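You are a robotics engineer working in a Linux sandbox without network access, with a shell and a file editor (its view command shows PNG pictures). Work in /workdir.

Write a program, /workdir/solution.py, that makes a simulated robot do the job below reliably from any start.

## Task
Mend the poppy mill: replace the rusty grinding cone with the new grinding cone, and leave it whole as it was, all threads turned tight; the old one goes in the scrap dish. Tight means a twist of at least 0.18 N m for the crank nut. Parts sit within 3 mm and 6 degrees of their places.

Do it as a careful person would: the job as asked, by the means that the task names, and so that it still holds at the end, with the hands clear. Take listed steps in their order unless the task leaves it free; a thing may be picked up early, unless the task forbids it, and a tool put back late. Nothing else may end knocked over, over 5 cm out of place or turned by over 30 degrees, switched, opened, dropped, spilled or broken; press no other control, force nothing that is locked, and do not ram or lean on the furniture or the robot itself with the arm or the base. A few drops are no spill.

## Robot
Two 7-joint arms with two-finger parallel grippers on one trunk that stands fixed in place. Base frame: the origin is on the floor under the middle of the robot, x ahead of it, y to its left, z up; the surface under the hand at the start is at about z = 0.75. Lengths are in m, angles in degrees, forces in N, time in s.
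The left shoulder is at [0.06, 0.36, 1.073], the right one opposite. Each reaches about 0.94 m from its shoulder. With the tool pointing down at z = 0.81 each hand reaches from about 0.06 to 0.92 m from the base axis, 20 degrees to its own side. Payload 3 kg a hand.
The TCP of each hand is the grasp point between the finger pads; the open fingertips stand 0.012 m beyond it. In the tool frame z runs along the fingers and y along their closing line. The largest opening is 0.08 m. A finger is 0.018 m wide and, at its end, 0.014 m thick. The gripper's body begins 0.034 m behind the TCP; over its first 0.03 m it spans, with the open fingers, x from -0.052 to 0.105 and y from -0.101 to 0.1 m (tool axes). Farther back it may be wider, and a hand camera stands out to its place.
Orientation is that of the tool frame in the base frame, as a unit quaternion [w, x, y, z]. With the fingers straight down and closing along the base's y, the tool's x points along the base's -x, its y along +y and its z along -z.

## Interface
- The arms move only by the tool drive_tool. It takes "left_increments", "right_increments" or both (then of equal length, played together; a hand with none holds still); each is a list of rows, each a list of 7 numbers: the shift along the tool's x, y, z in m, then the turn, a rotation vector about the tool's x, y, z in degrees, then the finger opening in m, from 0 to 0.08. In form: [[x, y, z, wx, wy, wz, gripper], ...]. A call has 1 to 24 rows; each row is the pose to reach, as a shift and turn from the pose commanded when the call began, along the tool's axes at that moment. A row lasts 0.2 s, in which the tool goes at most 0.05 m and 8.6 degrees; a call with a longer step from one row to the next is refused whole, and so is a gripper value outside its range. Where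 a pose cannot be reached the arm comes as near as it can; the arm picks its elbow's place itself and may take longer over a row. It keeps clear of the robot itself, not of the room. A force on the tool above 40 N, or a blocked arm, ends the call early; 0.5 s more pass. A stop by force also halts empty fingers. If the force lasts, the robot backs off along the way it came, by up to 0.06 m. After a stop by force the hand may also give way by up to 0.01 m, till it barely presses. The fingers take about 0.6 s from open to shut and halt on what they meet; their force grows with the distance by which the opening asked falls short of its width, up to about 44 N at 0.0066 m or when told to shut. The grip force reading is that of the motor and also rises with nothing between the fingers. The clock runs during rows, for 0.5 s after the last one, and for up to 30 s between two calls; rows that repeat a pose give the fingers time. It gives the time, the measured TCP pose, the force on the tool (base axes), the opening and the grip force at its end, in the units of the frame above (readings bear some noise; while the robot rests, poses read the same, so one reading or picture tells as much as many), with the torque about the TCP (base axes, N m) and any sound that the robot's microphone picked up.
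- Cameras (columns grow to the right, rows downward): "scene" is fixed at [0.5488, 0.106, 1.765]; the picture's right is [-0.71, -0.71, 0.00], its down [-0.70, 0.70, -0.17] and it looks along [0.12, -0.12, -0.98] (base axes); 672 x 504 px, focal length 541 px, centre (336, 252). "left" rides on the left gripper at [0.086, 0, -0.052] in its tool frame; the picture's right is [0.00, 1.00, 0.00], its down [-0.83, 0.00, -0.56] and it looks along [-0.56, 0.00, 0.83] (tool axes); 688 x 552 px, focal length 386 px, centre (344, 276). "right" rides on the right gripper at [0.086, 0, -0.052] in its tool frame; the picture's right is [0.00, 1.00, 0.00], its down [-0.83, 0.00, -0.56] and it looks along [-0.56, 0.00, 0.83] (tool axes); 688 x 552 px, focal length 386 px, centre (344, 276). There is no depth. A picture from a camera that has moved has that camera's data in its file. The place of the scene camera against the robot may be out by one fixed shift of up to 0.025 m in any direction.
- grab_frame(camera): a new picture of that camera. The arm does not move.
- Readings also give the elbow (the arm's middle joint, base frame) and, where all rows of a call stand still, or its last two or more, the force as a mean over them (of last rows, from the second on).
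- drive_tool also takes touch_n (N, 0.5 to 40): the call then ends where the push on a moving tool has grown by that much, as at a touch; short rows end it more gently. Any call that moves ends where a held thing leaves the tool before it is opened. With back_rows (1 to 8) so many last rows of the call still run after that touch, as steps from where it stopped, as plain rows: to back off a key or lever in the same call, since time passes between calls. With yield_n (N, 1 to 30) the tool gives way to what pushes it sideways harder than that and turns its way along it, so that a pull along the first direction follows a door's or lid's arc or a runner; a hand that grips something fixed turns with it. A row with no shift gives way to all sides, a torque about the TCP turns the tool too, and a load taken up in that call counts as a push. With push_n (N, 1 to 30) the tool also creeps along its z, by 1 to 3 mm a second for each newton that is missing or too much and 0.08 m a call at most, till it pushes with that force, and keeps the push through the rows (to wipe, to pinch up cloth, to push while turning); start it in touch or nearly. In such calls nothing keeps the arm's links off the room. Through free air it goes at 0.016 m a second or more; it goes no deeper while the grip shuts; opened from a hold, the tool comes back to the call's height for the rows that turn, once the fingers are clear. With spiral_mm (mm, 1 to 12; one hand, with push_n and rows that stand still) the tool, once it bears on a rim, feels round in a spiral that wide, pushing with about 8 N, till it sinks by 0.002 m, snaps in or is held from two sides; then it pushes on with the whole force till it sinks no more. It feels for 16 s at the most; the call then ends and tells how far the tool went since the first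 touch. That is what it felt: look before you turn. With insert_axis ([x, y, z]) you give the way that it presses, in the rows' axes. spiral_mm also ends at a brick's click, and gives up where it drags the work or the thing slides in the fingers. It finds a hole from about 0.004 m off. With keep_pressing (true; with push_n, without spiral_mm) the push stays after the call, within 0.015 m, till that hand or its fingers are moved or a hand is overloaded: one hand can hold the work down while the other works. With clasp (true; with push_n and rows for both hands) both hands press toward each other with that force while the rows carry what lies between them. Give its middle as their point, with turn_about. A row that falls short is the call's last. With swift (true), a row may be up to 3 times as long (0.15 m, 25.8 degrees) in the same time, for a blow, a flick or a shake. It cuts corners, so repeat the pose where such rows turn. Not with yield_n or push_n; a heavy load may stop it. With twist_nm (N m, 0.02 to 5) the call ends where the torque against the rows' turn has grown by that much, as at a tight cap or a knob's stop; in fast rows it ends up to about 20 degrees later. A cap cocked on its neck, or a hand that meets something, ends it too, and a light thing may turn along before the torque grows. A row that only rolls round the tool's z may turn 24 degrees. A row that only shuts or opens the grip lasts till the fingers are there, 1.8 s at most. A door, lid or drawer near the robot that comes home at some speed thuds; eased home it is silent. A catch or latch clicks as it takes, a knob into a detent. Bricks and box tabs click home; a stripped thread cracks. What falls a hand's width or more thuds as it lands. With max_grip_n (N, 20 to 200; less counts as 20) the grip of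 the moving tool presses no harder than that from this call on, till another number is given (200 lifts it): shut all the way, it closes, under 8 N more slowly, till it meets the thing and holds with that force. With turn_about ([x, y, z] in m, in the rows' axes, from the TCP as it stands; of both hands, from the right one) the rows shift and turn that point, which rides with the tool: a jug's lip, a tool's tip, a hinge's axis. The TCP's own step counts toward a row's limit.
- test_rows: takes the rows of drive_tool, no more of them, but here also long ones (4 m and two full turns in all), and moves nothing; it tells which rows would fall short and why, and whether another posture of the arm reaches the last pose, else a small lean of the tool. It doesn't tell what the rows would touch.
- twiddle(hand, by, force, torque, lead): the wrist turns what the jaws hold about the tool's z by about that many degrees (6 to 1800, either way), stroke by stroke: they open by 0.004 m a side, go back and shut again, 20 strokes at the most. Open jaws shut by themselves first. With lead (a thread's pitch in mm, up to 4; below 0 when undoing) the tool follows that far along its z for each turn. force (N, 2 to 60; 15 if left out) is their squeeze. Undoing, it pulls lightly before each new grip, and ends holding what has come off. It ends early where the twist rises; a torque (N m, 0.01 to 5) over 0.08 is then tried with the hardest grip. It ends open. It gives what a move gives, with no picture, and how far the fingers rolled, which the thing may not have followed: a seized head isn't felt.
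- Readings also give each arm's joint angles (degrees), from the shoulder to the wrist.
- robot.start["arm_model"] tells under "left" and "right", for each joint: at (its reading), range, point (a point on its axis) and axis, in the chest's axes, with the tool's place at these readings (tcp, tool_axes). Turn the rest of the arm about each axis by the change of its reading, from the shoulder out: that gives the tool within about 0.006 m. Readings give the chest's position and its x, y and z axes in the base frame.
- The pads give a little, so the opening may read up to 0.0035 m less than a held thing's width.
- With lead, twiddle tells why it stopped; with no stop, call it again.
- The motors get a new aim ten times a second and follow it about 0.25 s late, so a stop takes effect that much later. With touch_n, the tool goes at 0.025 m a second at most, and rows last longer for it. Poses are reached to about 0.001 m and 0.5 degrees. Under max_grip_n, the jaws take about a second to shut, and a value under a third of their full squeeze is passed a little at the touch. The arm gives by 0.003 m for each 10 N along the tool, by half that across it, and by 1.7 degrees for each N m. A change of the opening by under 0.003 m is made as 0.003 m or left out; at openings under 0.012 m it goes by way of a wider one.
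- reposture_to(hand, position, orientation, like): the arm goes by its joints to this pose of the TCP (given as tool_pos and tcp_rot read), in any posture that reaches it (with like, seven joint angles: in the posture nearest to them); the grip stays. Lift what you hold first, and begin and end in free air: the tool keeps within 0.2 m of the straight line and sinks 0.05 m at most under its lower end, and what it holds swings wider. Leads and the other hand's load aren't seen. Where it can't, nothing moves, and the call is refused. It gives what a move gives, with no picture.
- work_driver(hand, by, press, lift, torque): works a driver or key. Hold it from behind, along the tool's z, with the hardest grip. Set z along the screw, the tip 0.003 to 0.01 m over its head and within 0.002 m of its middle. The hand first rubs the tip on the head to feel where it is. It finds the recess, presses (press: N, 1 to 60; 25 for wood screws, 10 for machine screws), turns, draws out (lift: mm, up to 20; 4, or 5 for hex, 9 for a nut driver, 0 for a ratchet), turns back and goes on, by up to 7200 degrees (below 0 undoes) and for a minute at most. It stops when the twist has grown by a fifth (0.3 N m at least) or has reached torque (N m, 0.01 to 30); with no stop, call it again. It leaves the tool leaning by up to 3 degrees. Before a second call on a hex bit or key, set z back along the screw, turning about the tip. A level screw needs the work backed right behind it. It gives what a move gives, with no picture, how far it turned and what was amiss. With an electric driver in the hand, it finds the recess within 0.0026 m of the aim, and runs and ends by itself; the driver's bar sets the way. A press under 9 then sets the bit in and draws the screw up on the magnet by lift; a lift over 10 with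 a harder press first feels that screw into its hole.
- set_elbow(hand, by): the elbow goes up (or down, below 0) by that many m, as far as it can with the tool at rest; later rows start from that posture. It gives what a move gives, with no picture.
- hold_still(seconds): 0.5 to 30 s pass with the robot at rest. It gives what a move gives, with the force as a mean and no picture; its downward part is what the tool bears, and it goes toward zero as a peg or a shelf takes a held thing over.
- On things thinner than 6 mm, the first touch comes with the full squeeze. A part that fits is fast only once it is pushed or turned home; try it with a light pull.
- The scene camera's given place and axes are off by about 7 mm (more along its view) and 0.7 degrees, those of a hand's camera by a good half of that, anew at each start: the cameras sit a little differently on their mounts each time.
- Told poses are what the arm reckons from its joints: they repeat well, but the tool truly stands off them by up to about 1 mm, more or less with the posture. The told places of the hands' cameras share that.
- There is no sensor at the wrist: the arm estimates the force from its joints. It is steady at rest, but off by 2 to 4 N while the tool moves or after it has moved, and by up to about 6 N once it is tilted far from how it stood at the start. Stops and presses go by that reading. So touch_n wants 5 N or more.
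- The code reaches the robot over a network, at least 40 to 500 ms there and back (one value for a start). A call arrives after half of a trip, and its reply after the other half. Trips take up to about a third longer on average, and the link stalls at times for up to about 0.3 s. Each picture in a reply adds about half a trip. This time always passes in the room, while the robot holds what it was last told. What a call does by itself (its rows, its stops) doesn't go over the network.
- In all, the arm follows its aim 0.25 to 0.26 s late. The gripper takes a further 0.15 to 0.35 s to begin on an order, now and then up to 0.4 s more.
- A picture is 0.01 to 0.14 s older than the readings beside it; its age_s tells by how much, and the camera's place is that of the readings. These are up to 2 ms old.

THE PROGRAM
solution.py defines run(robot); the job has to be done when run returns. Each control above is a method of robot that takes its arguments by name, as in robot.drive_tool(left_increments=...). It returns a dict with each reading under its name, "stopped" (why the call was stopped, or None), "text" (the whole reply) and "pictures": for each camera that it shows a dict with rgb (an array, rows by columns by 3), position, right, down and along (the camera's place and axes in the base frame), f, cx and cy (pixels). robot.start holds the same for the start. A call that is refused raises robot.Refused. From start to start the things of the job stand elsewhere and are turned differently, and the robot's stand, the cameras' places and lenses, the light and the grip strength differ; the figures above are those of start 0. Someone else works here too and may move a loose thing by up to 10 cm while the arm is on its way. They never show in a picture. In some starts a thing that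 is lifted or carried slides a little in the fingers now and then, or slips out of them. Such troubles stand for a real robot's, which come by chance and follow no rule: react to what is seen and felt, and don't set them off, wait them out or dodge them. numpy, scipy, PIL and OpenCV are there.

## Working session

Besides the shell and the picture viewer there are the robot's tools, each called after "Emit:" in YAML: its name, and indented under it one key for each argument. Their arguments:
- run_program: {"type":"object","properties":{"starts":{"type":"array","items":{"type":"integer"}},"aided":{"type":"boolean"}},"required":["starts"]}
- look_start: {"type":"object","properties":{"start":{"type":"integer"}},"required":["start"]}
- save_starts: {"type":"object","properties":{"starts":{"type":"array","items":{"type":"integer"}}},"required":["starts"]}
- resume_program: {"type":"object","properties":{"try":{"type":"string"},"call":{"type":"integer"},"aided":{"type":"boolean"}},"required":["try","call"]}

Start 0 reads:
clock: 0.0
left_tool_pos: [0.5321, 0.2901, 1.0619]
left_tcp_rot: [0.0, 0.0, 1.0, 0.0]
left_contact_force: [-0.1, -0.1, 0.1]
left_wrist_torque: [-0.04, 0.01, 0.0]
left_finger_gap: 0.0802
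left_grasp_force: 0.1
left_joint angles: [2.9, -11.4, 5.3, 132.8, 1.2, 58.6, 7.5]
left_elbow: [0.0782, 0.3511, 1.3991]
right_tool_pos: [0.6181, -0.3116, 1.0727]
right_tcp_rot: [0.0, 0.001, 1.0, 0.0]
right_contact_force: [-0.1, -0.1, 0.0]
right_wrist_torque: [0.0, -0.01, 0.0]
right_finger_gap: 0.0802
right_grasp_force: 0.0
right_joint angles: [4.7, 2.1, 0.3, 115.7, 0.0, 62.2, 5.1]
right_elbow: [0.1541, -0.3519, 1.386]
chest position: [0.0001, -0.0001, 1.073]
chest axes: [[1.0, -0.0002, 0.0], [0.0002, 1.0, 0.0], [0.0, 0.0, 1.0]]
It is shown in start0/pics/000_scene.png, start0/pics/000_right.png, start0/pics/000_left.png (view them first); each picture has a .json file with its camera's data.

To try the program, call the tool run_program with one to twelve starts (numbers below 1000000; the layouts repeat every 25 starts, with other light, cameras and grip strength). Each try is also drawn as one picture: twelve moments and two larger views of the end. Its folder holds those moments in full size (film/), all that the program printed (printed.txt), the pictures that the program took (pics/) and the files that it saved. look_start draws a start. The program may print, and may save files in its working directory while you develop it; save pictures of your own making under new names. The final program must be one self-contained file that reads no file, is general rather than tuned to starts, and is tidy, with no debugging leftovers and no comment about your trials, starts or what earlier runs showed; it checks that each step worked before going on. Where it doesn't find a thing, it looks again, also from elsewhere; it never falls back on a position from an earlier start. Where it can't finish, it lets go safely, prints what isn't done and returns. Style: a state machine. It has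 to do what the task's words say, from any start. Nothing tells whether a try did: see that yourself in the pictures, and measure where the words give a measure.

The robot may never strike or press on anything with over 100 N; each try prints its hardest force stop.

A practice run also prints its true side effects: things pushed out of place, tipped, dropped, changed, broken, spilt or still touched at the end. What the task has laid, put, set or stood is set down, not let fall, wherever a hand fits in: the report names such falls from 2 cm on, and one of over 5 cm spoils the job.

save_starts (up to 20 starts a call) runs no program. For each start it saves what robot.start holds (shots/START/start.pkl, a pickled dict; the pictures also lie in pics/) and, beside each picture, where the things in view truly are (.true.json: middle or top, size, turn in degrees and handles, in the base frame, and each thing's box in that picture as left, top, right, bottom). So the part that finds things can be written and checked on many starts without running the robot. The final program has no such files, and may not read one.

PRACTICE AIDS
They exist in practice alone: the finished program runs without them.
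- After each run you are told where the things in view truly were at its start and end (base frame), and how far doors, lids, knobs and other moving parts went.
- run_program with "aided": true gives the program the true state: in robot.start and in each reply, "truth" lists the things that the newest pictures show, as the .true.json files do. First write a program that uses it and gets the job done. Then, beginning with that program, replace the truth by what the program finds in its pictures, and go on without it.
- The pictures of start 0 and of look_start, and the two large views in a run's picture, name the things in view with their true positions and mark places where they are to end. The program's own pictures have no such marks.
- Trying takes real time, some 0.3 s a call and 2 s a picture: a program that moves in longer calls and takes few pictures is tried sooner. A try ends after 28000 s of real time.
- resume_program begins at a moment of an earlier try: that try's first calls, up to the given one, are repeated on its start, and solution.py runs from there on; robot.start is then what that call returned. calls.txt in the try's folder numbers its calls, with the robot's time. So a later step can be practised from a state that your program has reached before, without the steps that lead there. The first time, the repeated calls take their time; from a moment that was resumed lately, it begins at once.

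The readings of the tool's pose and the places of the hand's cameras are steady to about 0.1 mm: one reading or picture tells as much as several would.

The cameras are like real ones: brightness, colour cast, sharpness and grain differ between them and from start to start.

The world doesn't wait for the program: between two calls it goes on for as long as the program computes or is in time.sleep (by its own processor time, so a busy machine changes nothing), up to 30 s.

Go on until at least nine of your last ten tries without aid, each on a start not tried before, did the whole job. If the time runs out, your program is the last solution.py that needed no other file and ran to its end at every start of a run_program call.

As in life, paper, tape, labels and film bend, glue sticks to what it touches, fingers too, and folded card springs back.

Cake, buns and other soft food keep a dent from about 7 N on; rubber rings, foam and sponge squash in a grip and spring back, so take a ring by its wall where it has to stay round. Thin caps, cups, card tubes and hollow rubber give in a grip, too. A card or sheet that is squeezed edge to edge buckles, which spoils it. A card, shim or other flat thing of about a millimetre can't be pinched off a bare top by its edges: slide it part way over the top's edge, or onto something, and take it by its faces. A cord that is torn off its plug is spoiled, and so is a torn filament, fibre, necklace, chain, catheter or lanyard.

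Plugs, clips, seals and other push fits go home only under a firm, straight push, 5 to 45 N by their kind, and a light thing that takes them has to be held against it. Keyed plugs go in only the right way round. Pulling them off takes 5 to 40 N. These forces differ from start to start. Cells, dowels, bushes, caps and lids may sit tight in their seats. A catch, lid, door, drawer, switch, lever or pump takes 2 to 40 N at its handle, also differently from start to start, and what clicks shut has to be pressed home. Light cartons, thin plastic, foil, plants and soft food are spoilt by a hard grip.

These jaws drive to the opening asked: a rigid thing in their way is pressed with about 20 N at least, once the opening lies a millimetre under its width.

```bash
cd /workdir; ls -laR . | head -50; for f in start0/pics/*.json; do echo $f; cat $f; echo; done; nproc; python3 -V; pip list 2>/dev/null
```

```text
.:
total 16
drwxr-xr-x  4 agent agent 4096 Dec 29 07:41 .
drwxr-xr-x 22 root  root  4096 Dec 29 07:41 ..
drwxr-xr-x  2 agent agent 4096 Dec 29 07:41 pics
drwxr-xr-x  3 agent agent 4096 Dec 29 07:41 start0

./pics:
total 8
drwxr-xr-x 2 agent agent 4096 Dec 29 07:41 .
drwxr-xr-x 4 agent agent 4096 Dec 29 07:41 ..

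./start0:
total 12
drwxr-xr-x 3 agent agent 4096 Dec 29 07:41 .
drwxr-xr-x 4 agent agent 4096 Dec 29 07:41 ..
drwxr-xr-x 2 agent agent 4096 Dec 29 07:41 pics

./start0/pics:
total 1484
drwxr-xr-x 2 agent agent   4096 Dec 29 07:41 .
drwxr-xr-x 3 agent agent   4096 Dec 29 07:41 ..
-rw-r--r-- 1 agent agent    196 Jan  1  1970 000_left.json
-rw-r--r-- 1 agent agent 532613 Jan  1  1970 000_left.png
-rw-r--r-- 1 agent agent    195 Jan  1  1970 000_right.json
-rw-r--r-- 1 agent agent 399531 Jan  1  1970 000_right.png
-rw-r--r-- 1 agent agent    196 Jan  1  1970 000_scene.json
-rw-r--r-- 1 agent agent 558757 Jan  1  1970 000_scene.png
start0/pics/000_left.json
{"position": [0.4459, 0.2904, 1.1141], "right": [-0.0002, 1.0, 0.0004], "down": [0.8276, -0.0001, 0.5614], "along": [0.5614, 0.0005, -0.8276], "f": 386.4, "cx": 344.0, "cy": 276.0, "age_s": 0.043}
start0/pics/000_right.json
{"position": [0.5324, -0.3114, 1.1245], "right": [0.0007, 1.0, -0.0], "down": [0.8276, -0.0006, 0.5614], "along": [0.5614, -0.0003, -0.8276], "f": 386.4, "cx": 344.0, "cy": 276.0, "age_s": 0.039}
start0/pics/000_scene.json
{"position": [0.5488, 0.106, 1.765], "right": [-0.7064, -0.7079, 0.0], "down": [-0.6969, 0.6954, -0.175], "along": [0.1239, -0.1236, -0.9846], "f": 541.1, "cx": 336.0, "cy": 252.0, "age_s": 0.126}
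2
Python 3.13.15
```

View /workdir/start0/pics/000_scene.png

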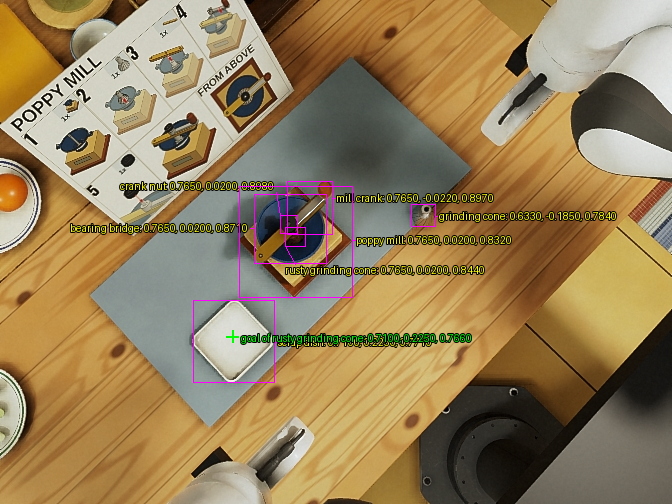

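View /workdir/start0/pics/000_right.png

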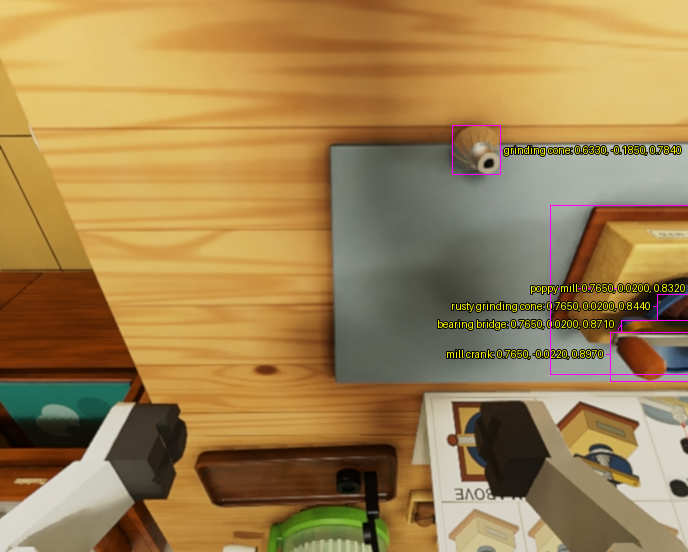

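View /workdir/start0/pics/000_left.png

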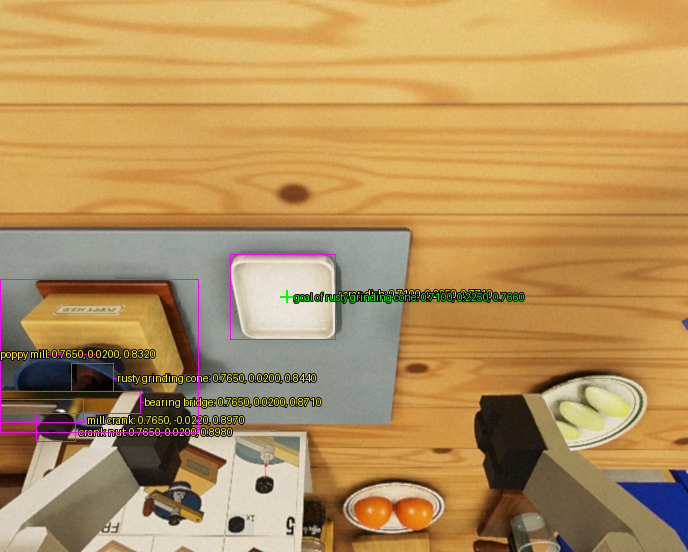

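Emit:
save_starts:
  starts: [0,1,2,3,4,5,6,7,8,9,10,11]

```text
shots/0: start.pkl, pics/000_scene.true.json, pics/000_right.true.json, pics/000_left.true.json
shots/1: start.pkl, pics/000_scene.true.json, pics/000_right.true.json, pics/000_left.true.json
shots/2: start.pkl, pics/000_scene.true.json, pics/000_right.true.json, pics/000_left.true.json
shots/3: start.pkl, pics/000_scene.true.json, pics/000_right.true.json, pics/000_left.true.json
shots/4: start.pkl, pics/000_scene.true.json, pics/000_right.true.json, pics/000_left.true.json
shots/5: start.pkl, pics/000_scene.true.json, pics/000_right.true.json, pics/000_left.true.json
shots/6: start.pkl, pics/000_scene.true.json, pics/000_right.true.json, pics/000_left.true.json
shots/7: start.pkl, pics/000_scene.true.json, pics/000_right.true.json, pics/000_left.true.json
shots/8: start.pkl, pics/000_scene.true.json, pics/000_right.true.json, pics/000_left.true.json
shots/9: start.pkl, pics/000_scene.true.json, pics/000_right.true.json, pics/000_left.true.json
shots/10: start.pkl, pics/000_scene.true.json, pics/000_right.true.json, pics/000_left.true.json
shots/11: start.pkl, pics/000_scene.true.json, pics/000_right.true.json, pics/000_left.true.json
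```

```bash
cd /workdir; ls -R shots | head -40; cat shots/0/pics/*scene*.true.json; python3 -c "
import numpy, scipy, cv2, PIL
print(numpy.__version__, scipy.__version__, cv2.__version__, PIL.__version__)
"; python3 -c "import matplotlib"; python3 -c "import sklearn"; python3 -c "import torch"; free -g
```

```text
shots:
0
1
10
11
2
3
4
5
6
7
8
9

shots/0:
pics
start.pkl

shots/0/pics:
000_left.json
000_left.png
000_left.true.json
000_right.json
000_right.png
000_right.true.json
000_scene.json
000_scene.png
000_scene.true.json

shots/1:
pics
start.pkl

shots/1/pics:
000_left.json
000_left.png
000_left.true.json
000_right.json
000_right.png
000_right.true.json
{"time_s": 0.0, "things": [{"name": "grinding cone", "centre": [0.633, -0.185, 0.784], "size": [0.044, 0.044, 0.044], "yaw": 134.0, "tilt": 0, "foot_top_z": [0.762, 0.806], "box": [411, 204, 435, 226]}, {"name": "bearing bridge", "centre": [0.765, 0.02, 0.871], "size": [0.156, 0.022, 0.009], "yaw": -90.0, "tilt": 0, "foot_top_z": [0.867, 0.876], "box": [254, 194, 326, 263]}, {"name": "mill crank", "centre": [0.765, -0.022, 0.897], "size": [0.105, 0.023, 0.042], "yaw": -90.0, "tilt": 0, "foot_top_z": [0.876, 0.918], "box": [287, 181, 332, 234]}, {"name": "crank nut", "centre": [0.765, 0.02, 0.898], "size": [0.028, 0.028, 0.016], "yaw": -90.0, "tilt": 0, "foot_top_z": [0.89, 0.906], "box": [280, 215, 297, 233]}, {"name": "rusty grinding cone", "centre": [0.765, 0.02, 0.844], "size": [0.044, 0.044, 0.044], "yaw": -90.0, "tilt": 0, "foot_top_z": [0.822, 0.866], "box": [285, 227, 305, 246]}, {"name": "dish", "top": [0.71, 0.225, 0.766], "size": [0.104, 0.104], "yaw": -90.0}, {"name": "scrap dish", "centre": [0.71, 0.225, 0.771], "size": [0.11, 0.11, 0.018], "yaw": -90.0, "tilt": 0, "foot_top_z": [0.762, 0.78], "box":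 [193, 300, 274, 382]}, {"name": "poppy mill", "centre": [0.765, 0.02, 0.832], "size": [0.152, 0.15, 0.14], "yaw": -90.0, "tilt": 0, "foot_top_z": [0.762, 0.902], "box": [239, 186, 352, 297]}]}2.3.5 1.16.1 4.12.0 12.3.0
               total        used        free      shared  buff/cache   available
Mem:               3           0           3           0           0           3
Swap:              0           0           0Traceback (most recent call last):
  File "<string>", line 1, in <module>
    import matplotlib
ModuleNotFoundError: No module named 'matplotlib'
Traceback (most recent call last):
  File "<string>", line 1, in <module>
    import sklearn
ModuleNotFoundError: No module named 'sklearn'
Traceback (most recent call last):
  File "<string>", line 1, in <module>
    import torch
ModuleNotFoundError: No module named 'torch'
```

```bash
cd /workdir; mkdir -p dev; cat > dev/a.py <<'E'
import json,pickle,glob,cv2,numpy as np
for s in range(12):
    t=json.load(open(f'shots/{s}/pics/000_scene.true.json'))
    st=pickle.load(open(f'shots/{s}/start.pkl','rb'))
    print('start',s, st['left_tool_pos'],st['right_tool_pos'], st['pictures']['scene']['position'], st['pictures']['scene']['f'], st['pictures']['left']['f'])
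    for th in t['things']:
        print('   ',th['name'],th.get('centre',th.get('top')),th['size'],th['yaw'],th.get('foot_top_z'))
st=pickle.load(open('shots/0/start.pkl','rb'))
for k,v in st.items():
    if k!='pictures': print(k,repr(v))
ims=[cv2.imread(f'shots/{s}/pics/000_scene.png') for s in range(12)]
cv2.imwrite('dev/m1.png',np.vstack([np.hstack(ims[i*2:i*2+2]) for i in range(3)]))
cv2.imwrite('dev/m2.png',np.vstack([np.hstack(ims[i*2:i*2+2]) for i in range(3,6)]))
im=ims[0][0:240,0:320]
cv2.imwrite('dev/c.png',cv2.resize(im,None,fx=4,fy=4,interpolation=cv2.INTER_CUBIC))
E
python3 dev/a.py
```

```text
start 0 [0.5321, 0.2901, 1.0619] [0.6181, -0.3116, 1.0727] [0.5488 0.106  1.765 ] 541.1 386.4
    grinding cone [0.633, -0.185, 0.784] [0.044, 0.044, 0.044] 134.0 [0.762, 0.806]
    bearing bridge [0.765, 0.02, 0.871] [0.156, 0.022, 0.009] -90.0 [0.867, 0.876]
    mill crank [0.765, -0.022, 0.897] [0.105, 0.023, 0.042] -90.0 [0.876, 0.918]
    crank nut [0.765, 0.02, 0.898] [0.028, 0.028, 0.016] -90.0 [0.89, 0.906]
    rusty grinding cone [0.765, 0.02, 0.844] [0.044, 0.044, 0.044] -90.0 [0.822, 0.866]
    dish [0.71, 0.225, 0.766] [0.104, 0.104] -90.0 None
    scrap dish [0.71, 0.225, 0.771] [0.11, 0.11, 0.018] -90.0 [0.762, 0.78]
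    poppy mill [0.765, 0.02, 0.832] [0.152, 0.15, 0.14] -90.0 [0.762, 0.902]
start 1 [0.5964, 0.1876, 1.095] [0.5311, -0.2516, 1.0645] [ 0.5864 -0.056   1.7426] 607.4 386.4
    grinding cone [0.695, -0.246, 0.784] [0.044, 0.044, 0.044] -116.0 [0.762, 0.806]
    bearing bridge [0.765, -0.08, 0.871] [0.156, 0.022, 0.009] -90.0 [0.867, 0.876]
    mill crank [0.765, -0.122, 0.897] [0.105, 0.023, 0.042] -90.0 [0.876, 0.918]
    crank nut [0.765, -0.08, 0.898] [0.028, 0.028, 0.016] -90.0 [0.89, 0.906]
    rusty grinding cone [0.765, -0.08, 0.844] [0.044, 0.044, 0.044] -90.0 [0.822, 0.866]
    dish [0.71, 0.125, 0.766] [0.104, 0.104] -90.0 None
    scrap dish [0.71, 0.125, 0.771] [0.11, 0.11, 0.018] -90.0 [0.762, 0.78]
    poppy mill [0.765, -0.08, 0.832] [0.152, 0.15, 0.14] -90.0 [0.762, 0.902]
    mill work board [0.795, -0.08, 0.756] [0.68, 0.33, 0.012] -90.0 [0.75, 0.762]
start 2 [0.5476, 0.2196, 1.0911] [0.543, -0.2257, 1.1229] [0.5465 0.1555 1.7173] 656.5 386.4
    grinding cone [0.696, -0.208, 0.784] [0.044, 0.044, 0.044] 126.0 [0.762, 0.806]
    bearing bridge [0.765, 0.02, 0.871] [0.156, 0.022, 0.009] -90.0 [0.867, 0.876]
    mill crank [0.765, -0.021, 0.897] [0.105, 0.023, 0.042] -90.0 [0.876, 0.918]
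    crank nut [0.765, 0.02, 0.898] [0.028, 0.028, 0.016] -90.0 [0.89, 0.906]
    rusty grinding cone [0.765, 0.02, 0.844] [0.044, 0.044, 0.044] -90.0 [0.822, 0.866]
    dish [0.71, 0.225, 0.766] [0.104, 0.104] -90.0 None
    scrap dish [0.71, 0.225, 0.771] [0.11, 0.11, 0.018] -90.0 [0.762, 0.78]
    poppy mill [0.765, 0.02, 0.832] [0.152, 0.15, 0.14] -90.0 [0.762, 0.902]
start 3 [0.5687, 0.1938, 1.1126] [0.5403, -0.3059, 1.0877] [ 0.5308 -0.1567  1.7488] 692.4 386.4
    grinding cone [0.638, -0.216, 0.784] [0.044, 0.044, 0.044] 93.0 [0.762, 0.806]
    bearing bridge [0.765, -0.08, 0.871] [0.156, 0.022, 0.009] -90.0 [0.867, 0.876]
    mill crank [0.765, -0.121, 0.897] [0.105, 0.023, 0.042] -90.0 [0.876, 0.918]
    crank nut [0.765, -0.08, 0.898] [0.028, 0.028, 0.016] -90.0 [0.89, 0.906]
    rusty grinding cone [0.765, -0.08, 0.844] [0.044, 0.044, 0.044] -90.0 [0.822, 0.866]
    dish [0.71, 0.125, 0.766] [0.104, 0.104] -90.0 None
    scrap dish [0.71, 0.125, 0.771] [0.11, 0.11, 0.018] -90.0 [0.762, 0.78]
    poppy mill [0.765, -0.08, 0.832] [0.152, 0.15, 0.14] -90.0 [0.762, 0.902]
start 4 [0.4893, 0.1894, 1.1409] [0.6059, -0.3383, 1.0818] [ 0.4374 -0.202   1.7167] 610.4 386.4
    grinding cone [0.705, -0.199, 0.784] [0.044, 0.044, 0.044] 165.0 [0.762, 0.806]
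    bearing bridge [0.765, -0.08, 0.871] [0.156, 0.022, 0.009] -90.0 [0.867, 0.876]
    mill crank [0.765, -0.122, 0.897] [0.105, 0.023, 0.042] -90.0 [0.876, 0.918]
    crank nut [0.765, -0.08, 0.898] [0.028, 0.028, 0.016] -90.0 [0.89, 0.906]
    rusty grinding cone [0.765, -0.08, 0.844] [0.044, 0.044, 0.044] -90.0 [0.822, 0.866]
    dish [0.71, 0.125, 0.766] [0.104, 0.104] -90.0 None
    poppy mill [0.765, -0.08, 0.832] [0.152, 0.15, 0.14] -90.0 [0.762, 0.902]
    scrap dish [0.71, 0.125, 0.771] [0.11, 0.11, 0.018] -90.0 [0.762, 0.78]
start 5 [0.5455, 0.1275, 1.1496] [0.541, -0.2636, 1.1188] [ 0.3873 -0.1076  1.7219] 586.9 386.4
    grinding cone [0.645, -0.118, 0.784] [0.044, 0.044, 0.044] 54.0 [0.762, 0.806]
    bearing bridge [0.765, -0.08, 0.871] [0.156, 0.022, 0.009] -90.0 [0.867, 0.876]
    mill crank [0.765, -0.122, 0.897] [0.105, 0.023, 0.042] -90.0 [0.876, 0.918]
    crank nut [0.765, -0.08, 0.898] [0.028, 0.028, 0.016] -90.0 [0.89, 0.906]
    rusty grinding cone [0.765, -0.08, 0.844] [0.044, 0.044, 0.044] -90.0 [0.822, 0.866]
    dish [0.71, 0.125, 0.766] [0.104, 0.104] -90.0 None
    scrap dish [0.71, 0.125, 0.771] [0.11, 0.11, 0.018] -90.0 [0.762, 0.78]
    poppy mill [0.765, -0.08, 0.832] [0.152, 0.15, 0.14] -90.0 [0.762, 0.902]
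start 6 [0.4782, 0.2334, 1.164] [0.5188, -0.1178, 1.1221] [0.5262 0.0751 1.734 ] 594.5 386.4
    grinding cone [0.699, -0.057, 0.784] [0.044, 0.044, 0.044] 158.0 [0.762, 0.806]
    bearing bridge [0.765, 0.07, 0.871] [0.156, 0.022, 0.009] -90.0 [0.867, 0.876]
    mill crank [0.765, 0.028, 0.897] [0.105, 0.023, 0.042] -90.0 [0.876, 0.918]
    crank nut [0.765, 0.07, 0.898] [0.028, 0.028, 0.016] -90.0 [0.89, 0.906]
    rusty grinding cone [0.765, 0.07, 0.844] [0.044, 0.044, 0.044] -90.0 [0.822, 0.866]
    dish [0.71, 0.275, 0.766] [0.104, 0.104] -90.0 None
start 7 [0.6348, 0.2344, 1.1369] [0.6159, -0.2352, 1.082] [ 0.4575 -0.0234  1.7373] 549.4 386.4
    grinding cone [0.642, -0.051, 0.784] [0.044, 0.044, 0.044] 161.0 [0.762, 0.806]
    bearing bridge [0.765, 0.02, 0.871] [0.156, 0.022, 0.009] -90.0 [0.867, 0.876]
    mill crank [0.765, -0.022, 0.897] [0.105, 0.023, 0.042] -90.0 [0.876, 0.918]
    crank nut [0.765, 0.02, 0.898] [0.028, 0.028, 0.016] -90.0 [0.89, 0.906]
    rusty grinding cone [0.765, 0.02, 0.844] [0.044, 0.044, 0.044] -90.0 [0.822, 0.866]
    dish [0.71, 0.225, 0.766] [0.104, 0.104] -90.0 None
    scrap dish [0.71, 0.225, 0.771] [0.11, 0.11, 0.018] -90.0 [0.762, 0.78]
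    poppy mill [0.765, 0.02, 0.832] [0.152, 0.15, 0.14] -90.0 [0.762, 0.902]
start 8 [0.4887, 0.3243, 1.068] [0.6536, -0.2092, 1.1664] [ 0.5124 -0.0246  1.718 ] 608.0 386.4
    grinding cone [0.785, -0.051, 0.784] [0.044, 0.044, 0.044] -112.0 [0.762, 0.806]
    bearing bridge [0.815, 0.12, 0.871] [0.156, 0.022, 0.009] -90.0 [0.867, 0.876]
    mill crank [0.815, 0.079, 0.897] [0.105, 0.023, 0.042] -90.0 [0.876, 0.918]
    crank nut [0.815, 0.12, 0.898] [0.028, 0.028, 0.016] -90.0 [0.89, 0.906]
    rusty grinding cone [0.815, 0.12, 0.844] [0.044, 0.044, 0.044] -90.0 [0.822, 0.866]
    dish [0.76, 0.325, 0.766] [0.104, 0.104] -90.0 None
    scrap dish [0.76, 0.325, 0.771] [0.11, 0.11, 0.018] -90.0 [0.762, 0.78]
start 9 [0.5949, 0.2791, 1.0642] [0.6206, -0.2509, 1.1445] [ 0.4429 -0.1077  2.0531] 692.4 386.4
    grinding cone [0.727, -0.151, 0.784] [0.044, 0.044, 0.044] 21.0 [0.762, 0.806]
    bearing bridge [0.765, 0.02, 0.871] [0.156, 0.022, 0.009] -90.0 [0.867, 0.876]
    mill crank [0.765, -0.022, 0.897] [0.105, 0.023, 0.042] -90.0 [0.876, 0.918]
    crank nut [0.765, 0.02, 0.898] [0.028, 0.028, 0.016] -90.0 [0.89, 0.906]
    rusty grinding cone [0.765, 0.02, 0.844] [0.044, 0.044, 0.044] -90.0 [0.822, 0.866]
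    dish [0.71, 0.225, 0.766] [0.104, 0.104] -90.0 None
    scrap dish [0.71, 0.225, 0.771] [0.11, 0.11, 0.018] -90.0 [0.762, 0.78]
    poppy mill [0.765, 0.02, 0.832] [0.152, 0.15, 0.14] -90.0 [0.762, 0.902]
    mill work board [0.795, 0.02, 0.756] [0.68, 0.33, 0.012] -90.0 [0.75, 0.762]
start 10 [0.4957, 0.2347, 1.0674] [0.5731, -0.1997, 1.083] [0.3716 0.29   2.0428] 692.4 386.4
    grinding cone [0.656, -0.138, 0.784] [0.044, 0.044, 0.044] -47.0 [0.762, 0.806]
    bearing bridge [0.765, 0.02, 0.871] [0.156, 0.022, 0.009] -90.0 [0.867, 0.876]
    mill crank [0.765, -0.022, 0.897] [0.105, 0.023, 0.042] -90.0 [0.876, 0.918]
    crank nut [0.765, 0.02, 0.898] [0.028, 0.028, 0.016] -90.0 [0.89, 0.906]
    rusty grinding cone [0.765, 0.02, 0.844] [0.044, 0.044, 0.044] -90.0 [0.822, 0.866]
    dish [0.71, 0.225, 0.766] [0.104, 0.104] -90.0 None
    scrap dish [0.71, 0.225, 0.771] [0.11, 0.11, 0.018] -90.0 [0.762, 0.78]
    poppy mill [0.765, 0.02, 0.832] [0.152, 0.15, 0.14] -90.0 [0.762, 0.902]
start 11 [0.5212, 0.1598, 1.0913] [0.5142, -0.2677, 1.1067] [0.557  0.0585 1.7554] 561.7 386.4
    grinding cone [0.651, -0.26, 0.784] [0.044, 0.044, 0.044] -70.0 [0.762, 0.806]
    bearing bridge [0.765, -0.08, 0.871] [0.156, 0.022, 0.009] -90.0 [0.867, 0.876]
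    mill crank [0.765, -0.122, 0.897] [0.105, 0.023, 0.042] -90.0 [0.876, 0.918]
    crank nut [0.765, -0.08, 0.898] [0.028, 0.028, 0.016] -90.0 [0.89, 0.906]
    rusty grinding cone [0.765, -0.08, 0.844] [0.044, 0.044, 0.044] -90.0 [0.822, 0.866]
    dish [0.71, 0.125, 0.766] [0.104, 0.104] -90.0 None
    scrap dish [0.71, 0.125, 0.771] [0.11, 0.11, 0.018] -90.0 [0.762, 0.78]
    poppy mill [0.765, -0.08, 0.832] [0.152, 0.15, 0.14] -90.0 [0.762, 0.902]
stopped None
text 'clock: 0.0\nleft_tool_pos: [0.5321, 0.2901, 1.0619]\nleft_tcp_rot: [0.0, 0.0, 1.0, 0.0]\nleft_contact_force: [-0.1, -0.1, 0.1]\nleft_wrist_torque: [-0.04, 0.01, 0.0]\nleft_finger_gap: 0.0802\nleft_grasp_force: 0.1\nleft_joint angles: [2.9, -11.4, 5.3, 132.8, 1.2, 58.6, 7.5]\nleft_elbow: [0.0782, 0.3511, 1.3991]\nright_tool_pos: [0.6181, -0.3116, 1.0727]\nright_tcp_rot: [0.0, 0.001, 1.0, 0.0]\nright_contact_force: [-0.1, -0.1, 0.0]\nright_wrist_torque: [0.0, -0.01, 0.0]\nright_finger_gap: 0.0802\nright_grasp_force: 0.0\nright_joint angles: [4.7, 2.1, 0.3, 115.7, 0.0, 62.2, 5.1]\nright_elbow: [0.1541, -0.3519, 1.386]\nchest position: [0.0001, -0.0001, 1.073]\nchest axes: [[1.0, -0.0002, 0.0], [0.0002, 1.0, 0.0], [0.0, 0.0, 1.0]]'
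clock 0.0
left_tool_pos [0.5321, 0.2901, 1.0619]
left_tcp_rot [0.0, 0.0, 1.0, 0.0]
left_contact_force [-0.1, -0.1, 0.1]
left_wrist_torque [-0.04, 0.01, 0.0]
left_finger_gap 0.0802
left_grasp_force 0.1
left_joint angles [2.9, -11.4, 5.3, 132.8, 1.2, 58.6, 7.5]
left_elbow [0.0782, 0.3511, 1.3991]
right_tool_pos [0.6181, -0.3116, 1.0727]
right_tcp_rot [0.0, 0.001, 1.0, 0.0]
right_contact_force [-0.1, -0.1, 0.0]
right_wrist_torque [0.0, -0.01, 0.0]
right_finger_gap 0.0802
right_grasp_force 0.0
right_joint angles [4.7, 2.1, 0.3, 115.7, 0.0, 62.2, 5.1]
right_elbow [0.1541, -0.3519, 1.386]
chest position [0.0001, -0.0001, 1.073]
chest axes [[1.0, -0.0002, 0.0], [0.0002, 1.0, 0.0], [0.0, 0.0, 1.0]]
arm_model {'left': {'at': [2.95, -11.4, 5.26, 132.81, 1.2, 58.57, 7.47], 'range': [[-164.0, 164.0], [-99.0, 99.0], [-164.0, 164.0], [6.0, 174.0], [-164.0, 164.0], [-33.0, 179.0], [-209.0, 119.0]], 'point': [[0.06, 0.36, 0.0], [0.06, 0.36, 0.0], [-0.0024, 0.3632, 0.3098], [0.0776, 0.3515, 0.326], [0.4449, 0.3016, 0.196], [0.4449, 0.3016, 0.196], [0.5321, 0.2902, 0.089]], 'axis': [[0.0, 0.0, -1.0], [0.0514, 0.9987, 0.0], [0.1974, -0.0102, -0.9803], [0.141, 0.9898, 0.0181], [-0.8459, 0.1109, 0.5217], [0.1302, 0.9915, 0.0002], [0.0003, -0.0003, 1.0]], 'slides': [False, False, False, False, False, False, False], 'tcp': [0.5321, 0.2902, -0.011], 'tool_axes': [[-1.0, 0.0002, 0.0003], [0.0002, 1.0, 0.0003], [-0.0003, 0.0003, -1.0]]}, 'right': {'at': [4.69, 2.1, 0.3, 115.66, -0.04, 62.23, 5.07], 'range': [[-164.0, 164.0], [-99.0, 99.0], [-164.0, 164.0], [6.0, 174.0], [-164.0, 164.0], [-33.0, 179.0], [-209.0, 119.0]], 'point': [[0.06, -0.36, 0.0], [0.06, -0.36, 0.0], [0.0716, -0.3591, 0.3158], [0.1537, -0.3519, 0.3128], [0.5305, -0.319, 0.2069], [0.5305, -0.319, 0.2069], [0.6182, -0.3113, 0.0999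]], 'axis': [[0.0, 0.0, 1.0], [-0.0818, 0.9967, 0.0], [0.0366, 0.003, 0.9993], [-0.0869, 0.9962, 0.0002], [0.8815, 0.077, -0.4659], [-0.0872, 0.9962, -0.0004], [0.0001, -0.0004, -1.0]], 'slides': [False, False, False, False, False, False, False], 'tcp': [0.6182, -0.3114, -0.0001], 'tool_axes': [[-1.0, 0.0011, -0.0001], [0.0011, 1.0, -0.0004], [0.0001, -0.0004, -1.0]]}}
```

View /workdir/dev/m1.png

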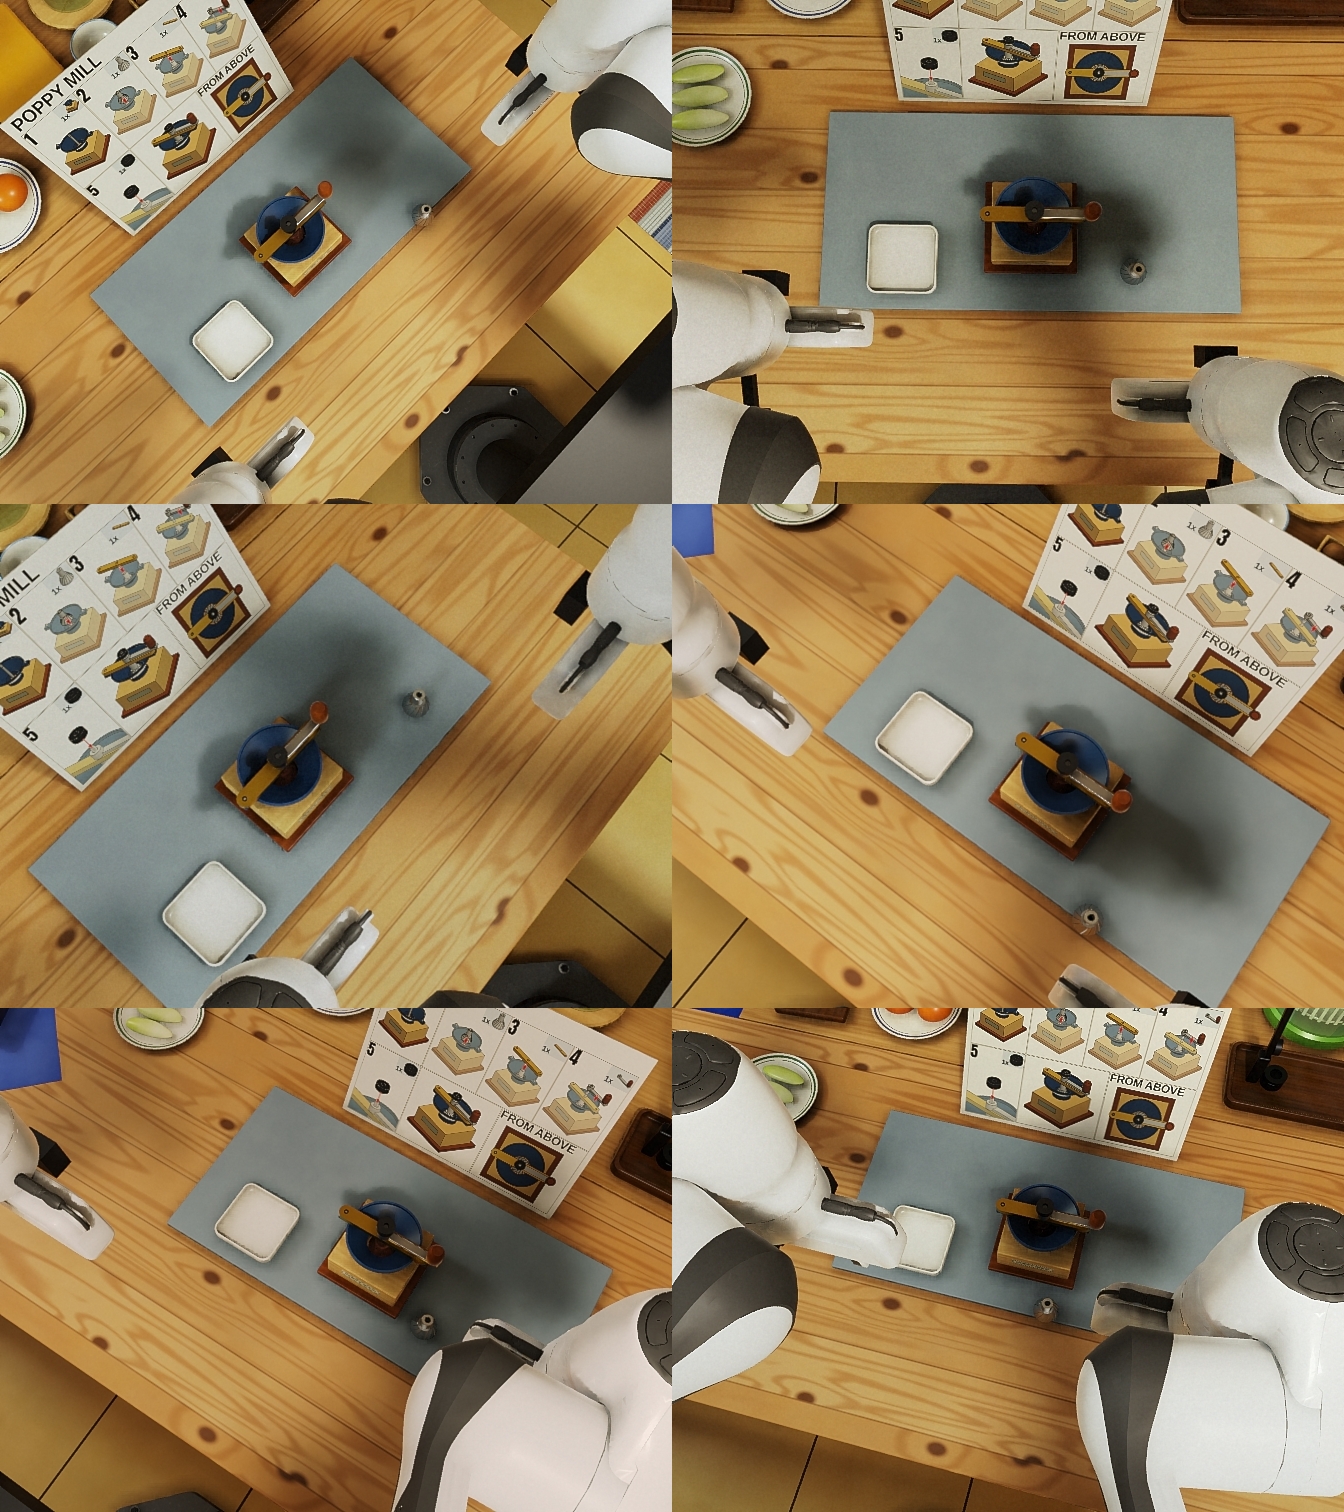

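View /workdir/dev/m2.png

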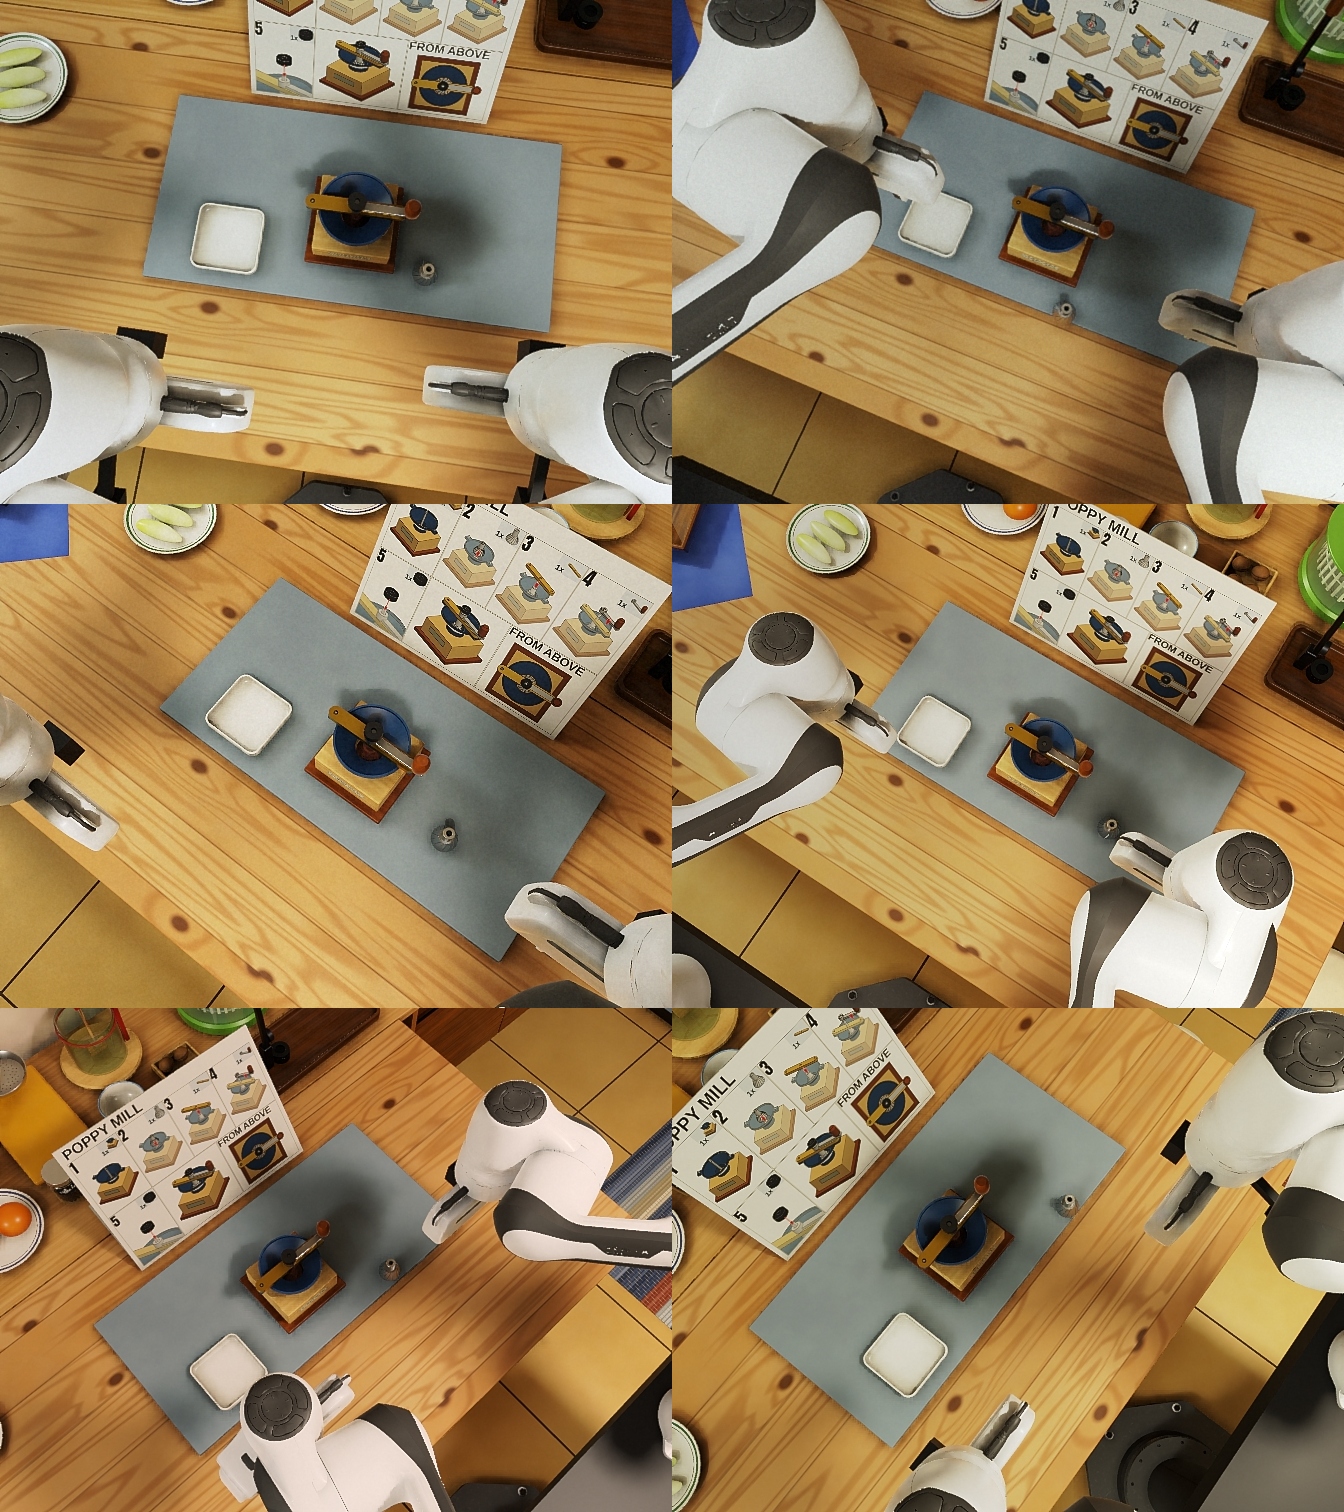

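View /workdir/dev/c.png

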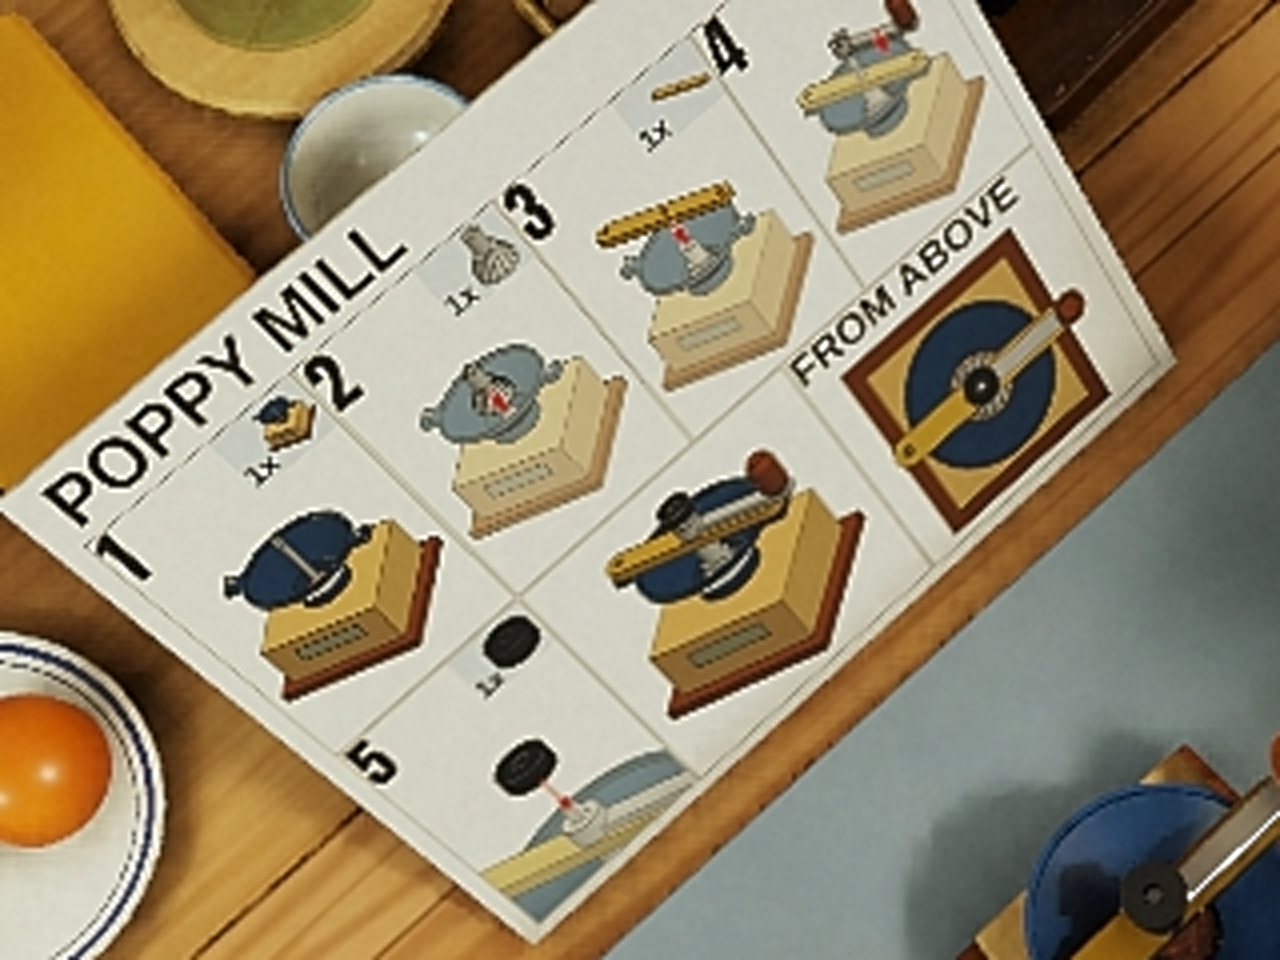

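Emit:
save_starts:
  starts: [12,13,14,15,16,17,18,19,20,21,22,23,24]

```text
shots/12: start.pkl, pics/000_scene.true.json, pics/000_right.true.json, pics/000_left.true.json
shots/13: start.pkl, pics/000_scene.true.json, pics/000_right.true.json, pics/000_left.true.json
shots/14: start.pkl, pics/000_scene.true.json, pics/000_right.true.json, pics/000_left.true.json
shots/15: start.pkl, pics/000_scene.true.json, pics/000_right.true.json, pics/000_left.true.json
shots/16: start.pkl, pics/000_scene.true.json, pics/000_right.true.json, pics/000_left.true.json
shots/17: start.pkl, pics/000_scene.true.json, pics/000_right.true.json, pics/000_left.true.json
shots/18: start.pkl, pics/000_scene.true.json, pics/000_right.true.json, pics/000_left.true.json
shots/19: start.pkl, pics/000_scene.true.json, pics/000_right.true.json, pics/000_left.true.json
shots/20: start.pkl, pics/000_scene.true.json, pics/000_right.true.json, pics/000_left.true.json
shots/21: start.pkl, pics/000_scene.true.json, pics/000_right.true.json, pics/000_left.true.json
shots/22: start.pkl, pics/000_scene.true.json, pics/000_right.true.json, pics/000_left.true.json
shots/23: start.pkl, pics/000_scene.true.json, pics/000_right.true.json, pics/000_left.true.json
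shots/24: start.pkl, pics/000_scene.true.json, pics/000_right.true.json, pics/000_left.true.json
```

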